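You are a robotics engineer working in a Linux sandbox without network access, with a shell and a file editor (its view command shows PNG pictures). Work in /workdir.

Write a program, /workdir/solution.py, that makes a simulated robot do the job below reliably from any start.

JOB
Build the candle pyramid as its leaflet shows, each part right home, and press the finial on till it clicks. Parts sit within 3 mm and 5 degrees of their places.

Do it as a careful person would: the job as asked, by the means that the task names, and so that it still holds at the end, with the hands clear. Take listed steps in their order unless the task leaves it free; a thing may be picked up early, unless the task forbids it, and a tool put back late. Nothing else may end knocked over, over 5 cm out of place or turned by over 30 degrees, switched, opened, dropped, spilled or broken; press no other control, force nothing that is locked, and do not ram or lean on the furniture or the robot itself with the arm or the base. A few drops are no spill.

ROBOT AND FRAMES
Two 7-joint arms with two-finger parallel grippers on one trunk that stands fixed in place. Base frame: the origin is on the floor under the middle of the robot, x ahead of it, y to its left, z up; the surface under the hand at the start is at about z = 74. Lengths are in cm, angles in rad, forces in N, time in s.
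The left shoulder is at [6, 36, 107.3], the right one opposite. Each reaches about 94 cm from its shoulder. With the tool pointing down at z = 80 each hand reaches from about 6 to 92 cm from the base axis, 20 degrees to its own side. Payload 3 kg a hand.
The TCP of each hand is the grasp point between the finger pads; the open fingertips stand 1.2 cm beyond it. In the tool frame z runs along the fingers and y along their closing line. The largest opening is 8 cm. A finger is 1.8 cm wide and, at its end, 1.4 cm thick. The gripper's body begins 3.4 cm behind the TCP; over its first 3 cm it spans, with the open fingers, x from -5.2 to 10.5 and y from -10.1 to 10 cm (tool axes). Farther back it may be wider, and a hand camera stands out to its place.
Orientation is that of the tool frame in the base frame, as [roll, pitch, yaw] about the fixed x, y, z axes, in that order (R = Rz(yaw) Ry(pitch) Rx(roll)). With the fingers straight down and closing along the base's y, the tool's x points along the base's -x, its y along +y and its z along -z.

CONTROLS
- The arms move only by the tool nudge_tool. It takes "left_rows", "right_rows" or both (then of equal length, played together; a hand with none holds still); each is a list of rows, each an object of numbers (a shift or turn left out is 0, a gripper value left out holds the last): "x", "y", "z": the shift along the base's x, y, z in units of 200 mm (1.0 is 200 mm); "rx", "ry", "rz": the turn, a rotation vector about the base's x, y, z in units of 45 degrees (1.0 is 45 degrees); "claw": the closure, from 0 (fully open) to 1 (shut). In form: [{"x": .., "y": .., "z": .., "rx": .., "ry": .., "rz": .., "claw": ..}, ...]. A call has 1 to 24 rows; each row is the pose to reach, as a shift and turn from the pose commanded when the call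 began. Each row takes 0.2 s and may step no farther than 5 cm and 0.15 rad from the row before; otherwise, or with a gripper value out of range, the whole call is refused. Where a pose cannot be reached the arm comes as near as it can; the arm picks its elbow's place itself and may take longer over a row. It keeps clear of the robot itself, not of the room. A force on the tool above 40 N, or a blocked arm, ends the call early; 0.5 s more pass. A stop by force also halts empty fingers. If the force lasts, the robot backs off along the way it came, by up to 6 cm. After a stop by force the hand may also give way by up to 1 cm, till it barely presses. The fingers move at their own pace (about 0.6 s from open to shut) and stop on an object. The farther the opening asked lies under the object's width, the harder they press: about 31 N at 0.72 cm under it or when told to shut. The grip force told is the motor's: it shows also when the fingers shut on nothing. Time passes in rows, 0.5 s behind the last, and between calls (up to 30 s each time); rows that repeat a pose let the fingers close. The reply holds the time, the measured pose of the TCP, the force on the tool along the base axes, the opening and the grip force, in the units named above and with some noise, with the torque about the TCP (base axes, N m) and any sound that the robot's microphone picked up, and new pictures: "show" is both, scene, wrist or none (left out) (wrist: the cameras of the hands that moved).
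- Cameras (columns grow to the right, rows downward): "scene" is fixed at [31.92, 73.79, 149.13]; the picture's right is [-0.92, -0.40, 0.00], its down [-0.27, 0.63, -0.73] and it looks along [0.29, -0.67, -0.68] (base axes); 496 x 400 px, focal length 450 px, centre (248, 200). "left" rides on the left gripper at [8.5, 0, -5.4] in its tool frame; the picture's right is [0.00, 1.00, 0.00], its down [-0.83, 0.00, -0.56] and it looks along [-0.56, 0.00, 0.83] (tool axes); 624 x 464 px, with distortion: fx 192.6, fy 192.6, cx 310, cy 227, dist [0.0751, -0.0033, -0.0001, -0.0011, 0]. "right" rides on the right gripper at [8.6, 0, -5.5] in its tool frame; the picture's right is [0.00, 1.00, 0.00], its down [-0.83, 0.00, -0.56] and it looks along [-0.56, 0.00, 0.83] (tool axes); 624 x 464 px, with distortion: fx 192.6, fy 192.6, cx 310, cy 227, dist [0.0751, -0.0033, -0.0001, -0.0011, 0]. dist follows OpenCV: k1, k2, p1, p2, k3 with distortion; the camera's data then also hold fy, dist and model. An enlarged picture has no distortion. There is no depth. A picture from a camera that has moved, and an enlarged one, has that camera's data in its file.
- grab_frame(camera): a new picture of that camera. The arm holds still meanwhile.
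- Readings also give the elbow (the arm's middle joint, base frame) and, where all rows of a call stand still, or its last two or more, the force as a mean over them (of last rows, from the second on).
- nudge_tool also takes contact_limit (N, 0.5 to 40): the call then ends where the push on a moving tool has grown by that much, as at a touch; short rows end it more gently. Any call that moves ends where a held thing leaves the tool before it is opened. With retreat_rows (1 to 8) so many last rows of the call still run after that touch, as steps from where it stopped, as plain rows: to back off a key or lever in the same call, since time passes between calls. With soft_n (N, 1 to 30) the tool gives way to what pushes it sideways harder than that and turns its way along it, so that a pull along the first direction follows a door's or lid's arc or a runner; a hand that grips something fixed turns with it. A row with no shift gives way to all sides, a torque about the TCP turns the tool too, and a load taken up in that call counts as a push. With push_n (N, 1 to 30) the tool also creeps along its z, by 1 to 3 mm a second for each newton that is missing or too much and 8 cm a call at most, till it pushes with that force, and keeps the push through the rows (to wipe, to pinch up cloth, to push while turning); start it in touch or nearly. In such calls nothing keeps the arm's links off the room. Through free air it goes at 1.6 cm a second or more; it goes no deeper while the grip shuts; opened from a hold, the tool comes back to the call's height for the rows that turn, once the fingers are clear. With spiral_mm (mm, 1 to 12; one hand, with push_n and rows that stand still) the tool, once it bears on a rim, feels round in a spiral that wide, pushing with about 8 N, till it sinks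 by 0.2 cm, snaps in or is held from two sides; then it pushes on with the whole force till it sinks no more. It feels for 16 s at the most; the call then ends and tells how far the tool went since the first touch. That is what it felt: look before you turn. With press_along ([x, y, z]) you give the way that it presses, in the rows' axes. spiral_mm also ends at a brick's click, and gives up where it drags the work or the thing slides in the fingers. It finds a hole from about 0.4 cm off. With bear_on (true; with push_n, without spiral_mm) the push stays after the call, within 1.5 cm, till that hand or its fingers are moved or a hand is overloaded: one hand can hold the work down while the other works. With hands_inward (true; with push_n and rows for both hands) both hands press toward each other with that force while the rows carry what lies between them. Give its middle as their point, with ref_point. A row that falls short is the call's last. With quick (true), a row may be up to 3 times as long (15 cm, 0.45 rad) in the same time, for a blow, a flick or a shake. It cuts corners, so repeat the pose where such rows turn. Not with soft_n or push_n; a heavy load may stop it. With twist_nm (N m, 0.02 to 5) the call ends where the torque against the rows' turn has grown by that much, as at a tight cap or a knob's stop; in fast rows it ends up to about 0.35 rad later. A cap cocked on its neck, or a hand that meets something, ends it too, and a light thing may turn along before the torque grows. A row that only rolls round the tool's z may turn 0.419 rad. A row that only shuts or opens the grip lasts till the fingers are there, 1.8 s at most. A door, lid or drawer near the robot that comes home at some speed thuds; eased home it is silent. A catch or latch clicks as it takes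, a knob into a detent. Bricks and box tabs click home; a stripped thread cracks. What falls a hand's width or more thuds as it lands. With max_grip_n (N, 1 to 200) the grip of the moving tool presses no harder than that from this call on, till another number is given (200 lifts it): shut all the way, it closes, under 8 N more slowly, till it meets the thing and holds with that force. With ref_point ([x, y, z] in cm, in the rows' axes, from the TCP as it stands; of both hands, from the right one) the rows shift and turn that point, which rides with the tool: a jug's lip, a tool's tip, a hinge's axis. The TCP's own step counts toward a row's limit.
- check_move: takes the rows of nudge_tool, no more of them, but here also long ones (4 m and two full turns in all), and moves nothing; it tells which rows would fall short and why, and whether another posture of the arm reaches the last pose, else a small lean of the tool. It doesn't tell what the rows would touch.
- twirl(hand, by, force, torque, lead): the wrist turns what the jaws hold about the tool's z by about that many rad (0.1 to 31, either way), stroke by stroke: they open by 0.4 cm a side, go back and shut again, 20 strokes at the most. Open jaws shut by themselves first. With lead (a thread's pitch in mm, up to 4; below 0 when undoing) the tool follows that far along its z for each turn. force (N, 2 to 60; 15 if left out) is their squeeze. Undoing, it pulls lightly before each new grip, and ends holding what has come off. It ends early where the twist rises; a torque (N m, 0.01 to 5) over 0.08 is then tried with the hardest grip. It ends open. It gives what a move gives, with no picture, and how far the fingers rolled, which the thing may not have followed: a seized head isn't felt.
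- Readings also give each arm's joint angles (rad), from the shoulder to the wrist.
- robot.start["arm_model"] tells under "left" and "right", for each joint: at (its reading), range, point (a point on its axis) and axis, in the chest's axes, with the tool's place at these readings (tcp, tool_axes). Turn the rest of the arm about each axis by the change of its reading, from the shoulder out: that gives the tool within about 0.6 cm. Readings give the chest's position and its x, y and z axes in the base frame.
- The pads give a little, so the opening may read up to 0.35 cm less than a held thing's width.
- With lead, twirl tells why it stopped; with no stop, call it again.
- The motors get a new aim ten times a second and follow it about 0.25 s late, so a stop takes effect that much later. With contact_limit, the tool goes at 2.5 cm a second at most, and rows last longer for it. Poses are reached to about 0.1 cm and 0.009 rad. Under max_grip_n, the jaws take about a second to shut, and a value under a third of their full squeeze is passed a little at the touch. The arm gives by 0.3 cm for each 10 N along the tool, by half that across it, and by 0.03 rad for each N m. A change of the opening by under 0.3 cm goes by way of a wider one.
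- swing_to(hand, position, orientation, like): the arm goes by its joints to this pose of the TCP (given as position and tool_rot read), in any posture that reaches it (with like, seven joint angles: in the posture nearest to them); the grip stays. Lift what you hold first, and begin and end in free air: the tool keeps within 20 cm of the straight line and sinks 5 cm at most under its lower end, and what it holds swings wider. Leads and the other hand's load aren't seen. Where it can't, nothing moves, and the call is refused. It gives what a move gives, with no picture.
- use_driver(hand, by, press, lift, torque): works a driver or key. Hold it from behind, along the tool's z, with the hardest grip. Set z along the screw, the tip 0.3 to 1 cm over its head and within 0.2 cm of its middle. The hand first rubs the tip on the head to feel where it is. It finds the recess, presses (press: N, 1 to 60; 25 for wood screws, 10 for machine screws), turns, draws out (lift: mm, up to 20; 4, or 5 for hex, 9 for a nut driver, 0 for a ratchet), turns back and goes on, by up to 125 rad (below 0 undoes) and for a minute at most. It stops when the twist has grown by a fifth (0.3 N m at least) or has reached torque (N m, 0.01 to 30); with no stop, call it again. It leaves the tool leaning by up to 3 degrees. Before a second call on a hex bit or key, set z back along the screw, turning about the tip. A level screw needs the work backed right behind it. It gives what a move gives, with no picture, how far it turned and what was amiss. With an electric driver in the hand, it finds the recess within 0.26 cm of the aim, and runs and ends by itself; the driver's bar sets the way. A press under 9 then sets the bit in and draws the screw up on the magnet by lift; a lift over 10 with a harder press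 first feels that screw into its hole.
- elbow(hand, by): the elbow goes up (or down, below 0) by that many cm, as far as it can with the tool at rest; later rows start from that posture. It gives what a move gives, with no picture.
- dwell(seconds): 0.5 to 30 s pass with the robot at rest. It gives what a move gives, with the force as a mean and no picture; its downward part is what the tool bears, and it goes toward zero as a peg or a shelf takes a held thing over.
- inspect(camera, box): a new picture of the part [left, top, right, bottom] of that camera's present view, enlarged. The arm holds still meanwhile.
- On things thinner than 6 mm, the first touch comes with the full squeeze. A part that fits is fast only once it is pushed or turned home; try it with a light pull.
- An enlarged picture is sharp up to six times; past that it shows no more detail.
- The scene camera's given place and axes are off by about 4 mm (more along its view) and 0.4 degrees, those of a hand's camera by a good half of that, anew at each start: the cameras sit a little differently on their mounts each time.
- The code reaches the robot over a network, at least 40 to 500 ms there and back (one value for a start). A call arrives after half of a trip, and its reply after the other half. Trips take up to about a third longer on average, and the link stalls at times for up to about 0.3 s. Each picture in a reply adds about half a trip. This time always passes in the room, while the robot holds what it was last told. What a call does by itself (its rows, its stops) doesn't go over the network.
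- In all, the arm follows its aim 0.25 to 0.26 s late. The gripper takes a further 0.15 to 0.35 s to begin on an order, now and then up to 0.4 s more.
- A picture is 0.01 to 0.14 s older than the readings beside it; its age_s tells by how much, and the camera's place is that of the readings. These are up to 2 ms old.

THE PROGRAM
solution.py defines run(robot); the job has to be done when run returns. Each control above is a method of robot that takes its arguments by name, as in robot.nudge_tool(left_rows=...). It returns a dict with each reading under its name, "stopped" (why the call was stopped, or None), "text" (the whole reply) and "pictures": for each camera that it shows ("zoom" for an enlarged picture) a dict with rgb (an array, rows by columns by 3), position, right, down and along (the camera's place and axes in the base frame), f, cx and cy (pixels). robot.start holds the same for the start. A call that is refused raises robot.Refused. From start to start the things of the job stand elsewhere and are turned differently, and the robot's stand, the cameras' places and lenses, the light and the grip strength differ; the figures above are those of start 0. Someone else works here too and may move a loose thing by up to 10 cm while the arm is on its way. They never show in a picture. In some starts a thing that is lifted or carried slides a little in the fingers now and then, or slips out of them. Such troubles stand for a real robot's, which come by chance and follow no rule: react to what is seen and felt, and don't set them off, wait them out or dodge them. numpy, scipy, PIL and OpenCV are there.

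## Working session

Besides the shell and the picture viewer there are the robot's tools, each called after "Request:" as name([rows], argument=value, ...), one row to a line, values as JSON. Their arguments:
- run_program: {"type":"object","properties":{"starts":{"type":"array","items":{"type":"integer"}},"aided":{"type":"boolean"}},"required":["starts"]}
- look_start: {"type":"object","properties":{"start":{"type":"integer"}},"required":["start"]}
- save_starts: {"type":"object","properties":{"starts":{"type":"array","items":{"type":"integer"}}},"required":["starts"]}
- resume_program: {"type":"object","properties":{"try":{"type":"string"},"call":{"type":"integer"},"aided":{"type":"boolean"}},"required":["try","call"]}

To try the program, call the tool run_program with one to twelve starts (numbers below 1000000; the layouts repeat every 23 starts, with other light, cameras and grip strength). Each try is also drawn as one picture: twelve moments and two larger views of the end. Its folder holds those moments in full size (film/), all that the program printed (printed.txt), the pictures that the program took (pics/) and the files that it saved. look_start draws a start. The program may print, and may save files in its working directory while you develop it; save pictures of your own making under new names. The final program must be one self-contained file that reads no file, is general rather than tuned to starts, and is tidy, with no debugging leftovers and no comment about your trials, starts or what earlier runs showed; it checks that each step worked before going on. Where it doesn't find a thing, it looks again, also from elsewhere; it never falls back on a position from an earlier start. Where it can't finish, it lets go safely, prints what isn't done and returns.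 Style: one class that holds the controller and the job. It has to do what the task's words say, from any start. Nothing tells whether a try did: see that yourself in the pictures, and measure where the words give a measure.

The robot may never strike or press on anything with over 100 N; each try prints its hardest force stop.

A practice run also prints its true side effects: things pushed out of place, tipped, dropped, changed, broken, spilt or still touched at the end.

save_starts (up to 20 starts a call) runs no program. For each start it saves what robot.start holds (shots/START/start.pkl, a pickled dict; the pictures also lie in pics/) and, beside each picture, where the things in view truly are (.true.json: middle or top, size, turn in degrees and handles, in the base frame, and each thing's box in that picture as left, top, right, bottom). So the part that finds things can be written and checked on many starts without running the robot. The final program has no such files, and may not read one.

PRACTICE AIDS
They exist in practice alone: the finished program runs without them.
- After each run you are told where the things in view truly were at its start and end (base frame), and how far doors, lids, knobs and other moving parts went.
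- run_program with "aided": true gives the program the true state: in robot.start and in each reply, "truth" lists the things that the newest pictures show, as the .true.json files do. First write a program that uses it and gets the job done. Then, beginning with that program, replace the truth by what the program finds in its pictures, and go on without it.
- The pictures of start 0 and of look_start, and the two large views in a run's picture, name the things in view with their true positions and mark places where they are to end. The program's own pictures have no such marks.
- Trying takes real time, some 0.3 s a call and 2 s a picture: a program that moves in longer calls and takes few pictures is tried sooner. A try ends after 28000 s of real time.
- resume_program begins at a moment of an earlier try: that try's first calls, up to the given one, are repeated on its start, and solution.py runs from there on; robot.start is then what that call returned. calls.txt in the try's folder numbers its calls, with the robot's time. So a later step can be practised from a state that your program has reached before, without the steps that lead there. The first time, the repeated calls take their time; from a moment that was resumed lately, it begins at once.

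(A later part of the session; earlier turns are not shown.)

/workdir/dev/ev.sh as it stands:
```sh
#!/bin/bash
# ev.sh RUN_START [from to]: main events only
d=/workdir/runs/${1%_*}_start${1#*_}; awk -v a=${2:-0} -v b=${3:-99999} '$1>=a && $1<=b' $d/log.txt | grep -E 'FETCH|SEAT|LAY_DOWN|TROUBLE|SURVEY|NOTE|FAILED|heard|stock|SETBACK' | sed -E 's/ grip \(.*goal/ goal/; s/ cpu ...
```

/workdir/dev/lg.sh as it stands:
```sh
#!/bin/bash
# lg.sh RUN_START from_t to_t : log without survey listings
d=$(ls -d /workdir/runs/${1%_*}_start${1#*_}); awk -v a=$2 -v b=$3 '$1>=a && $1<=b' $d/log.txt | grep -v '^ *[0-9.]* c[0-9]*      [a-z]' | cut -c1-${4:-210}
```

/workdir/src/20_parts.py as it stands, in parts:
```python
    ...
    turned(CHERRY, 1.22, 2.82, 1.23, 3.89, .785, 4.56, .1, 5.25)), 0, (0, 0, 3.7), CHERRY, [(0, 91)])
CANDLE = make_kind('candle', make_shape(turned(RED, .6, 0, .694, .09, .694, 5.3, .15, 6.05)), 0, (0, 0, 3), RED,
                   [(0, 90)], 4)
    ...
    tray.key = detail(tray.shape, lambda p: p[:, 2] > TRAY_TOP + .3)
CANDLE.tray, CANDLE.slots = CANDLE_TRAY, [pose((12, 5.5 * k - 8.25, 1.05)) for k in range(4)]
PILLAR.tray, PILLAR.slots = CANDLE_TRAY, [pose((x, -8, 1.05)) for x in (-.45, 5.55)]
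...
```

View /tmp/a.png

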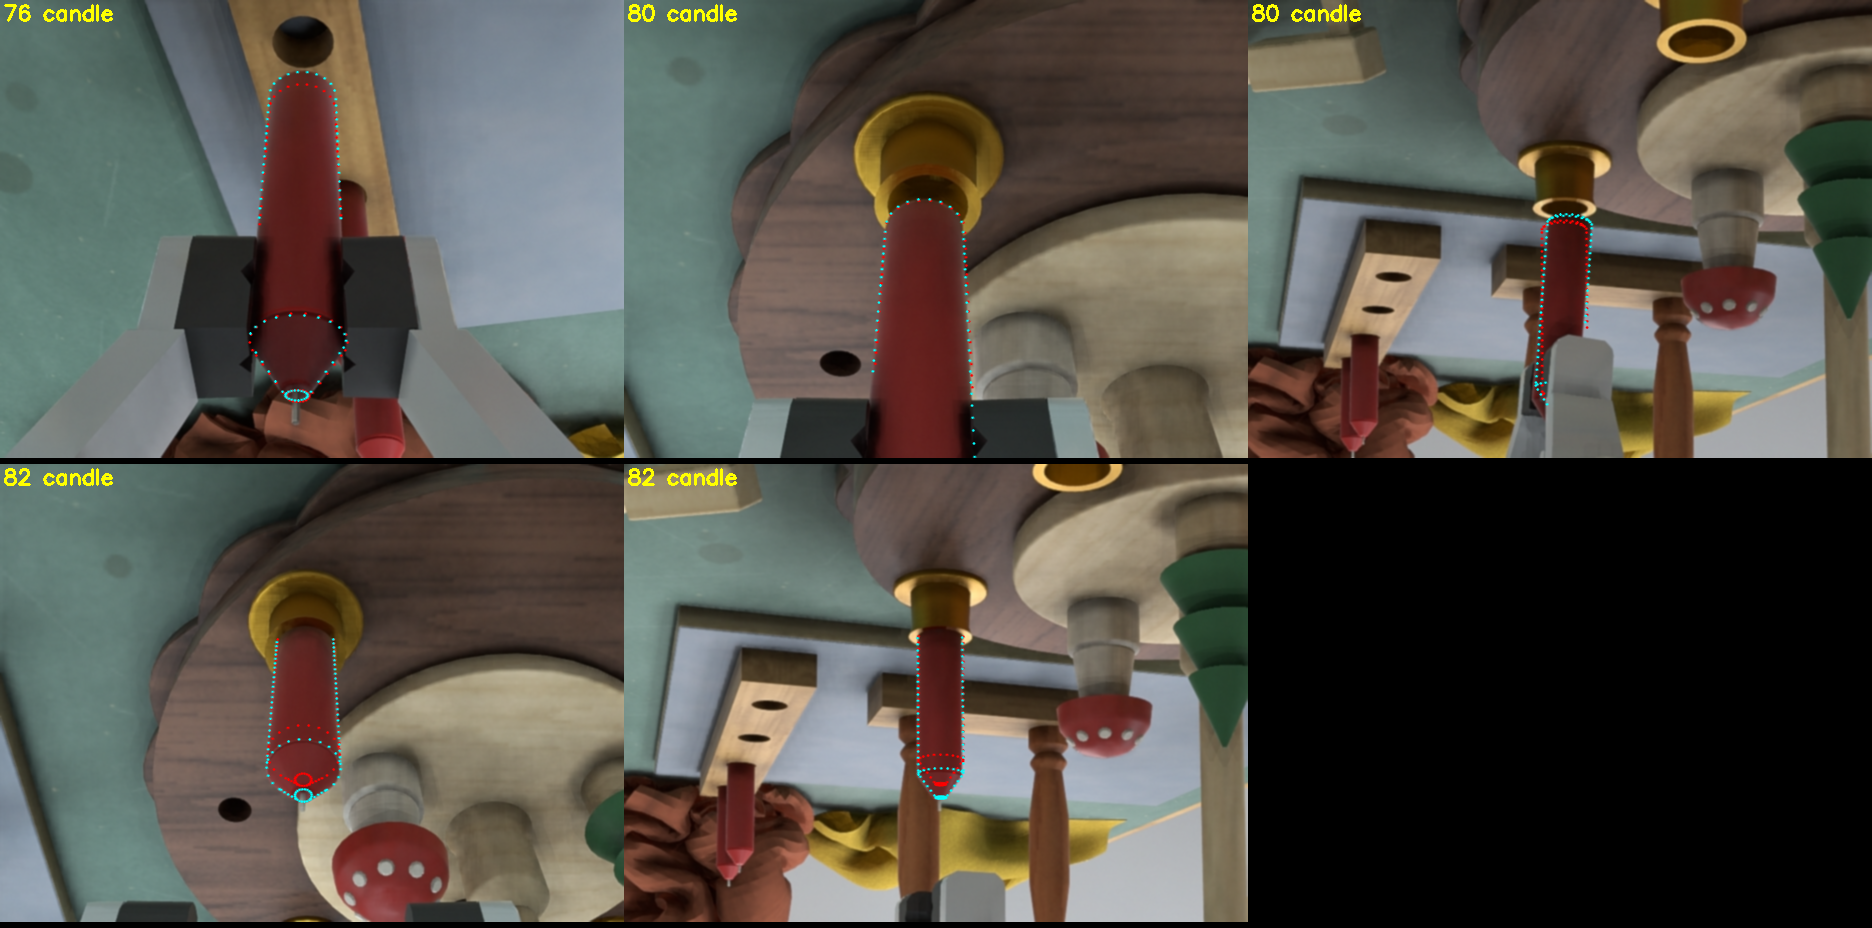

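```bash
cd /workdir && sed -i 's/.694, 5.3, .15, 6.05/.694, 5.75, .15, 6.5/; s/pose((12, 5.5 \* k - 8.25, 1.05))/pose((12, 5.5 * k - 8.25, TRAY_TOP))/' src/20_parts.py && dev/ev.sh 017_16 | grep -v -E '(FETCH|SEAT|NOTE) candle' | head -100
```

```text
   0.0 SURVEY
  21.2 stock#0 missing []
  64.8 stock#24 missing []
  64.8 FETCH turntable left cost 0.6 seat 0  goal (64.35 6.43 76.39 | -0.1 -0.1 172.9)
  86.1 SEAT turntable left cost 0.0 seat 0  goal (64.35 6.43 76.39 | -0.1 0.1 -82.1)
 120.2   NOTE turntable 0 off [0.01 0.01 0.  ] 0.1 deg
 120.2 FETCH fir tree right cost 3.5 seat 0  goal (64.88 2.48 77.10 | 0.0 -0.2 113.0)
 147.8 SEAT fir tree right cost 4.1 seat 0  goal (64.88 2.48 77.10 | 0.0 -0.2 113.0)
 178.2   NOTE fir tree 0 off [0.05 0.01 0.02] 1.3 deg
 178.2 FETCH acorn right cost 2.3 seat 0  goal (60.64 7.82 77.20 | -0.3 -0.0 -21.8)
 196.9 SEAT acorn right cost 1.6 seat 0  goal (60.64 7.82 77.20 | -0.3 -0.0 -21.8)
 226.3   NOTE acorn 0 off [ 0.03  0.03 -0.16] 3.4 deg
 226.3 FETCH toadstool left cost 8.8 seat 0  goal (67.63 8.87 77.27 | -0.2 0.1 37.3)
 239.5   fit#53 toadstool loose FAILED  (68.39 43.91 74.89 | -0.6 0.5 8.4)
 239.5 TROUBLE ('the toadstool is not where it was expected')
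 244.8 SURVEY
 275.5   fit#60 toadstool loose FAILED  (68.39 43.91 74.89 | -0.6 0.5 8.4)
 275.5 stock#77 missing []
 275.5 FETCH toadstool left cost 1.7 seat 0  goal (67.62 8.79 77.13 | -0.1 -0.1 -158.1)
 294.4 SEAT toadstool left cost 1.2 seat 0  goal (67.62 8.79 77.13 | -0.1 -0.1 -158.1)
 323.5   NOTE toadstool 0 off [-0.    0.03  0.06] 0.2 deg
 718.1 TROUBLE ('the left arm fell short of its aim')
 720.5 SURVEY
 735.5 SURVEY
 765.5 stock#186 missing []
1456.0 FETCH pillar left cost 0.0 seat 0  goal (56.59 7.21 74.86 | -0.3 -0.3 37.8)
1476.0 SEAT pillar left cost 0.0 seat 1  goal (72.07 5.24 74.97 | -0.3 -0.3 37.8)
1505.6   NOTE pillar 1 off [-0.05 -0.07 -0.18] 0.7 deg
1505.6 FETCH pillar left cost 0.0 seat 0  goal (56.75 7.07 74.87 | 0.2 0.3 -142.0)
1520.2 SEAT pillar left cost 0.0 seat 0  goal (56.75 7.07 74.87 | 0.2 0.3 -142.0)
1544.0   NOTE pillar 0 off [-0.03  0.03 -0.01] 0.3 deg
1544.0 FETCH bridge bar right cost 0.9 seat 0  goal (64.40 6.10 87.26 | -0.1 0.3 172.9)
1566.3 SEAT bridge bar right cost 0.0 seat 0  goal (64.40 6.10 87.26 | -0.1 0.3 172.9)
1604.4   NOTE bridge bar 0 off [ 0.08 -0.02 -0.  ] 0.3 deg
1604.4 FETCH hub right cost 0.8 seat 0  goal (64.40 6.18 90.50 | -0.0 -0.3 21.7)
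1623.4 SEAT hub right cost 0.0 seat 0  goal (64.40 6.18 90.50 | 0.2 -0.2 -23.3)
1630.5 TROUBLE ('the right arm fell short of its aim')
1632.4 SURVEY
1661.0 stock#383 missing []
1661.0 SEAT hub right cost 0.0 seat 0  goal (64.40 6.11 90.44 | 0.2 -0.2 -22.9)
1693.2   NOTE hub 0 off [-0.01 -0.02  0.05] 0.3 deg
1693.2 FETCH vane left cost 9.8 seat 3  goal (62.52 6.91 92.23 | 0.0 0.2 157.3)
1715.4 SEAT vane left cost 1.2 seat 3  goal (62.52 6.91 92.23 | 0.0 0.2 157.3)
1740.7   NOTE vane 3 off [-0.04  0.02  0.06] 3.6 deg
1740.7 FETCH vane right cost 3.0 seat 5  goal (64.66 4.11 92.37 | 2.2 -0.6 -82.0)
1762.5   fit#403 vane held FAILED  (48.47 -18.23 79.37 | -40.8 12.5 103.8)
1762.5 TROUBLE ('the vane is not where it was expected')
1765.4 SURVEY
1811.1   fit#411 acorn seated FAILED  (60.75 7.67 77.16 | -0.0 0.2 -12.1)
1811.1 stock#426 missing ['acorn']
```

```bash
cd /workdir && dev/ev.sh 017_13 | head -40
```

```text
   0.0 SURVEY
  23.4 stock#0 missing []
  63.7 stock#24 missing []
  63.7 FETCH turntable left cost 0.0 seat 0  goal (65.57 -3.66 76.36 | 0.0 -0.0 -90.6)
  85.1 SEAT turntable left cost 0.0 seat 0  goal (65.57 -3.66 76.36 | -0.0 0.0 104.4)
 111.2   NOTE turntable 0 off [-0.    0.03  0.02] 0.1 deg
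 111.2 FETCH fir tree right cost 5.8 seat 0  goal (64.57 0.24 77.13 | 0.0 -0.1 -45.1)
 137.0 SEAT fir tree right cost 4.9 seat 0  goal (64.57 0.24 77.13 | 0.1 -0.0 -120.1)
 171.3   NOTE fir tree 0 off [-0.01  0.03  0.05] 0.2 deg
 171.3 FETCH toadstool left cost 6.1 seat 0  goal (62.76 -6.44 77.21 | -0.1 -0.1 14.9)
 199.5 SEAT toadstool left cost 4.5 seat 0  goal (62.76 -6.44 77.21 | -0.1 -0.1 14.9)
 233.0   NOTE toadstool 0 off [-0.05 -0.01  0.05] 0.3 deg
 233.0 FETCH acorn right cost 2.5 seat 0  goal (69.45 -4.62 77.17 | -0.0 0.1 166.3)
 256.9 SEAT acorn right cost 4.0 seat 0  goal (69.45 -4.62 77.17 | -0.1 0.1 151.3)
 309.5   NOTE acorn None off [0. 0. 0.] 0.0 deg
 309.5 FETCH acorn right cost 3.2 seat 0  goal (69.57 -3.61 77.17 | 0.1 0.0 135.5)
 330.3 SEAT acorn right cost 1.2 seat 0  goal (69.57 -3.61 77.17 | 0.1 0.0 135.5)
 351.9 TROUBLE ('the acorn would not go in')
 357.6 SURVEY
 390.4   fit#70 base loose FAILED  (65.60 -3.63 73.99 | -0.1 0.1 89.3)
 390.4   fit#75 fir tree seated FAILED  (62.27 -6.32 77.12 | 0.0 -0.1 16.0)
 390.4   fit#76 toadstool seated FAILED  (68.28 -2.89 77.14 | -0.1 0.1 147.9)
 390.4 stock#92 missing ['base']
 390.4 SURVEY
```

```bash
cd /workdir && dev/lg.sh 017_13 250 352 190 | cut -c1-190
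```

```text
 255.0 c125    cmd r 2 {} (46.79 26.91 77.07 | -179.9 31.0 -54.1) F [0.3, -0.3, -0.1] w 2.7 12.4
 256.9 c127   fit#54 acorn held OK ['0.45/0.63', '0.28/0.34'] [0.63] d [0.01 0.05 0.04] [ 0.4  0.2 -0.1] (46.48 27.32 77.47 | -0.1 -1.4 125.8)
 256.9 c127 SEAT acorn right cost 4.0 seat 0  grip (-0.39 0.03 3.01 | 179.9 29.6 -180.0) goal (69.45 -4.62 77.17 | -0.1 0.1 151.3) cpu 42
 263.3 c128    travel right (69.84 -4.85 98.85 | 179.9 29.7 -28.9) [ 0.1  0.9  0.4  0.9  0.1  1.7 -2.2] planned [ 0.3  0.9  0.1  0.9  0.3  1.7 -2.3]
 269.7 c130    travel left (82.70 15.48 93.57 | 179.6 50.6 95.9) [ 2.8 -1.  -2.4  1.3  0.3  0.9 -1.6] planned [-0.1  0.9  0.3  1.2  0.8  1.  -1.8]
 269.7 c130    post left True [12. 30. 12.] [ 2.8 -1.  -2.4  1.3  0.3  0.9 -1.6]
 269.7 c132   fit#55 acorn held OK ['0.48/0.64'] [0.66 0.13] d [ 0.    0.04 -0.03] [ 0.  -0.1 -0.1] (69.49 -4.61 95.83 | -0.0 -0.0 151.0)
 269.7 c134   fit#56 turntable seated OK ['0.74/0.76'] [0.8  0.72] d [ 0.06  0.02 -0.01] [-0.1  0.  -0.6] (65.63 -3.65 76.38 | -0.1 0.1 105.7)
 272.0 c135    bring () rest [-0.01  0.04  0.  ] 0.2 deg
 280.1 c137    bring () rest [-0.    0.02  0.01] 0.2 deg
 280.1 c139   fit#57 turntable seated OK ['0.60/0.67'] [0.6  0.74] d [-0.    0.01  0.04] [  0.    0.2 -14.9] (65.63 -3.64 76.41 | 0.1 0.1 90.8)
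 280.1 c139   fit#58 acorn held OK ['0.51/0.60'] [0.59 0.61] d [-0.01 -0.05 -0.03] [-1.2 -1.2  0. ] (69.49 -4.67 78.86 | 0.4 1.6 151.1)
 282.2 c140    bring () rest [-0.07 -0.04 -0.07] 0.1 deg
 284.2 c141    cmd r 13 {'contact_limit': 5} (69.60 -5.95 81.27 | -179.7 31.2 -28.6) F [-0.4, 0.4, 0.8] w 2.7 12.4 TOUCH 7 (
 284.2 c141    bring (0.14, inf) rest [ 0.08 -0.09  1.34] 0.2 deg
 286.0 c143    bring () rest [-0.07  0.06  0.01] 0.2 deg
 286.0 c145   fit#59 turntable seated OK ['0.59/0.64'] [0.63 0.66] d [-0.05  0.01 -0.  ] [-0.  -0.   2.9] (65.58 -3.63 76.41 | 0.1 0.1 93.8)
 286.0 c145   fit#60 acorn held OK ['0.56/0.65'] [0.65 0.66] d [-0.02  0.02  0.02] [0.7 1.  0.1] (69.03 -5.51 78.93 | -0.1 -1.2 151.2)
 287.7 c146    bring () rest [-0.    0.02 -0.05] 1.2 deg
 289.5 c147    cmd r 13 {'contact_limit': 5} (69.61 -5.65 81.25 | -179.7 31.3 -28.6) F [0.4, 0.3, 0.7] w 2.69 12.7 TOUCH 6 (
 289.5 c147    bring (0.14, inf) rest [0.01 0.03 1.34] 1.3 deg
 303.9 c148    cmd r 4 {'push_n': 8, 'spiral_mm': 3, 'press_along': [-0.0017022991037440422, -0.0017881882439467443, -0.999996952275639]} (69.59 -6.01 79.86 | -179.5 31.6 -29.1) F [1.1, 0.1,
 305.2 c149    bring (0.14, inf) rest [-0.04  0.06 -0.04] 1.6 deg
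 306.6 c150    cmd r 2 {} (69.56 -5.64 79.86 | -179.5 31.6 -29.1) F [0.5, 0.5, -0.3] w 4.07 0.1
 309.5 c153   fit#61 turntable seated OK ['0.66/0.76'] [0.78 0.74] d [-0.01 -0.03 -0.01] [ 0.  -0.  26.8] (65.57 -3.65 76.40 | 0.1 0.1 120.5)
 309.5 c153   fit#62 acorn loose OK ['0.10/0.17', '0.50/0.56', '0.24/0.30'] [0.18 0.17] d [-0.93 -1.    0.04] [ 0.1 -0.1 -2.1] (68.64 -4.61 77.21 | -0.1 0.1 148.5)
 309.5 c153   NOTE acorn None off [0. 0. 0.] 0.0 deg
 309.5 c153 FETCH acorn right cost 3.2 seat 0  grip (-0.46 0.00 3.04 | 180.0 38.0 180.0) goal (69.57 -3.61 77.17 | 0.1 0.0 135.5) cpu 47
 314.3 c154    travel right (69.04 -4.94 98.98 | -179.3 37.7 -31.0) [ 0.1  1.   0.5  0.9  0.1  1.7 -2.2] planned [ 0.2  0.9  0.1  0.9  0.4  1.8 -2.3]
 314.3 c155   fit#63 acorn loose OK ['0.64/0.67'] [0.67] d [-0.03 -0.07 -0.  ] [-0.3 -0.1  0.6] (68.61 -4.68 77.21 | 0.1 0.4 149.2)
 323.2 c159   fit#64 acorn loose OK ['0.51/0.62'] [0.62] d [0.05 0.06 0.04] [ 1.2  1.5 -0.2] (68.66 -4.62 77.25 | -0.2 -1.6 149.0)
 328.4 c162    cmd r 2 {} (69.06 -4.90 80.19 | -179.8 39.6 -31.2) F [-0.1, 0.1, -0.5] w 2.66 12.6
 330.3 c164   fit#65 acorn held OK ['0.45/0.66', '0.42/0.64'] [0.66] d [-0.03  0.03 -0.  ] [-0.2  0.1 -0.1] (68.66 -4.55 80.73 | 0.0 -1.6 148.6)
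 330.3 c164 SEAT acorn right cost 1.2 seat 0  grip (-0.45 0.02 2.96 | -179.7 38.0 -179.8) goal (69.57 -3.61 77.17 | 0.1 0.0 135.5) cpu 47
 333.5 c165    travel right (69.85 -4.00 98.94 | -179.6 37.9 -44.0) [ 0.   0.9  0.5  1.1  0.2  1.5 -2. ] planned [ 0.2  0.8  0.1  1.   0.5  1.6 -2.1]
 333.5 c165    post left True [12. 29. 12.] [ 2.8 -1.  -2.4  1.3  0.3  0.9 -1.6]
 333.5 c167   fit#66 acorn held OK ['0.45/0.64', '0.28/0.40'] [0.64 0.64] d [-0.05  0.03 -0.1 ] [-0.8 -0.8  0. ] (69.49 -3.63 95.89 | -0.1 1.2 135.7)
 333.5 c169   fit#67 turntable seated OK ['0.74/0.77'] [0.81 0.72] d [-0.01 -0.03 -0.03] [-0.  -0.1  0.7] (65.56 -3.68 76.37 | 0.0 0.1 121.2)
 336.2 c170    bring () rest [-0.12  0.   -0.05] 1.0 deg
 344.4 c172    bring () rest [ 0.03 -0.01  0.02] 1.0 deg
 344.4 c174   fit#68 turntable seated OK ['0.61/0.68'] [0.62 0.75] d [-0.    0.01  0.03] [1.000e-01 4.000e-01 1.213e+02] (65.56 -3.67 76.40 | -0.1 -0.2 -117.5)
 344.4 c174   fit#69 acorn held OK ['0.59/0.65'] [0.66 0.63] d [ 0.07 -0.09  0.04] [-0.9 -0.2 -0. ] (69.65 -3.69 78.93 | 0.4 1.9 135.8)
 347.2 c175    cmd r 15 {'contact_limit': 5} (68.40 -3.14 81.93 | -179.7 38.7 -43.9) F [-0.5, -0.4, -0.4] w 2.66 12.4 TOUCH 6 (
 347.2 c175    bring () rest [ 4.67 -2.54  0.29] 1.2 deg
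 349.7 c176    cmd r 24 {'contact_limit': 5} (67.67 -2.80 81.64 | -179.7 38.7 -43.9) F [-0.8, 0.1, -0.8] w 2.66 12.3 TOUCH 10 
 349.7 c176    bring (0.14, inf) rest [ 3.94 -2.2   1.77] 1.2 deg
 351.9 c178    cmd r 10 {'contact_limit': 5} (67.40 -2.61 81.69 | -179.7 38.7 -43.9) F [-0.4, -0.9, 0.4] w 2.66 12.2 TOUCH 3 (
 351.9 c178    bring () rest [ 3.67 -2.01 -0.2 ] 1.2 deg
 351.9 c178 TROUBLE RuntimeError('the acorn would not go in')
```

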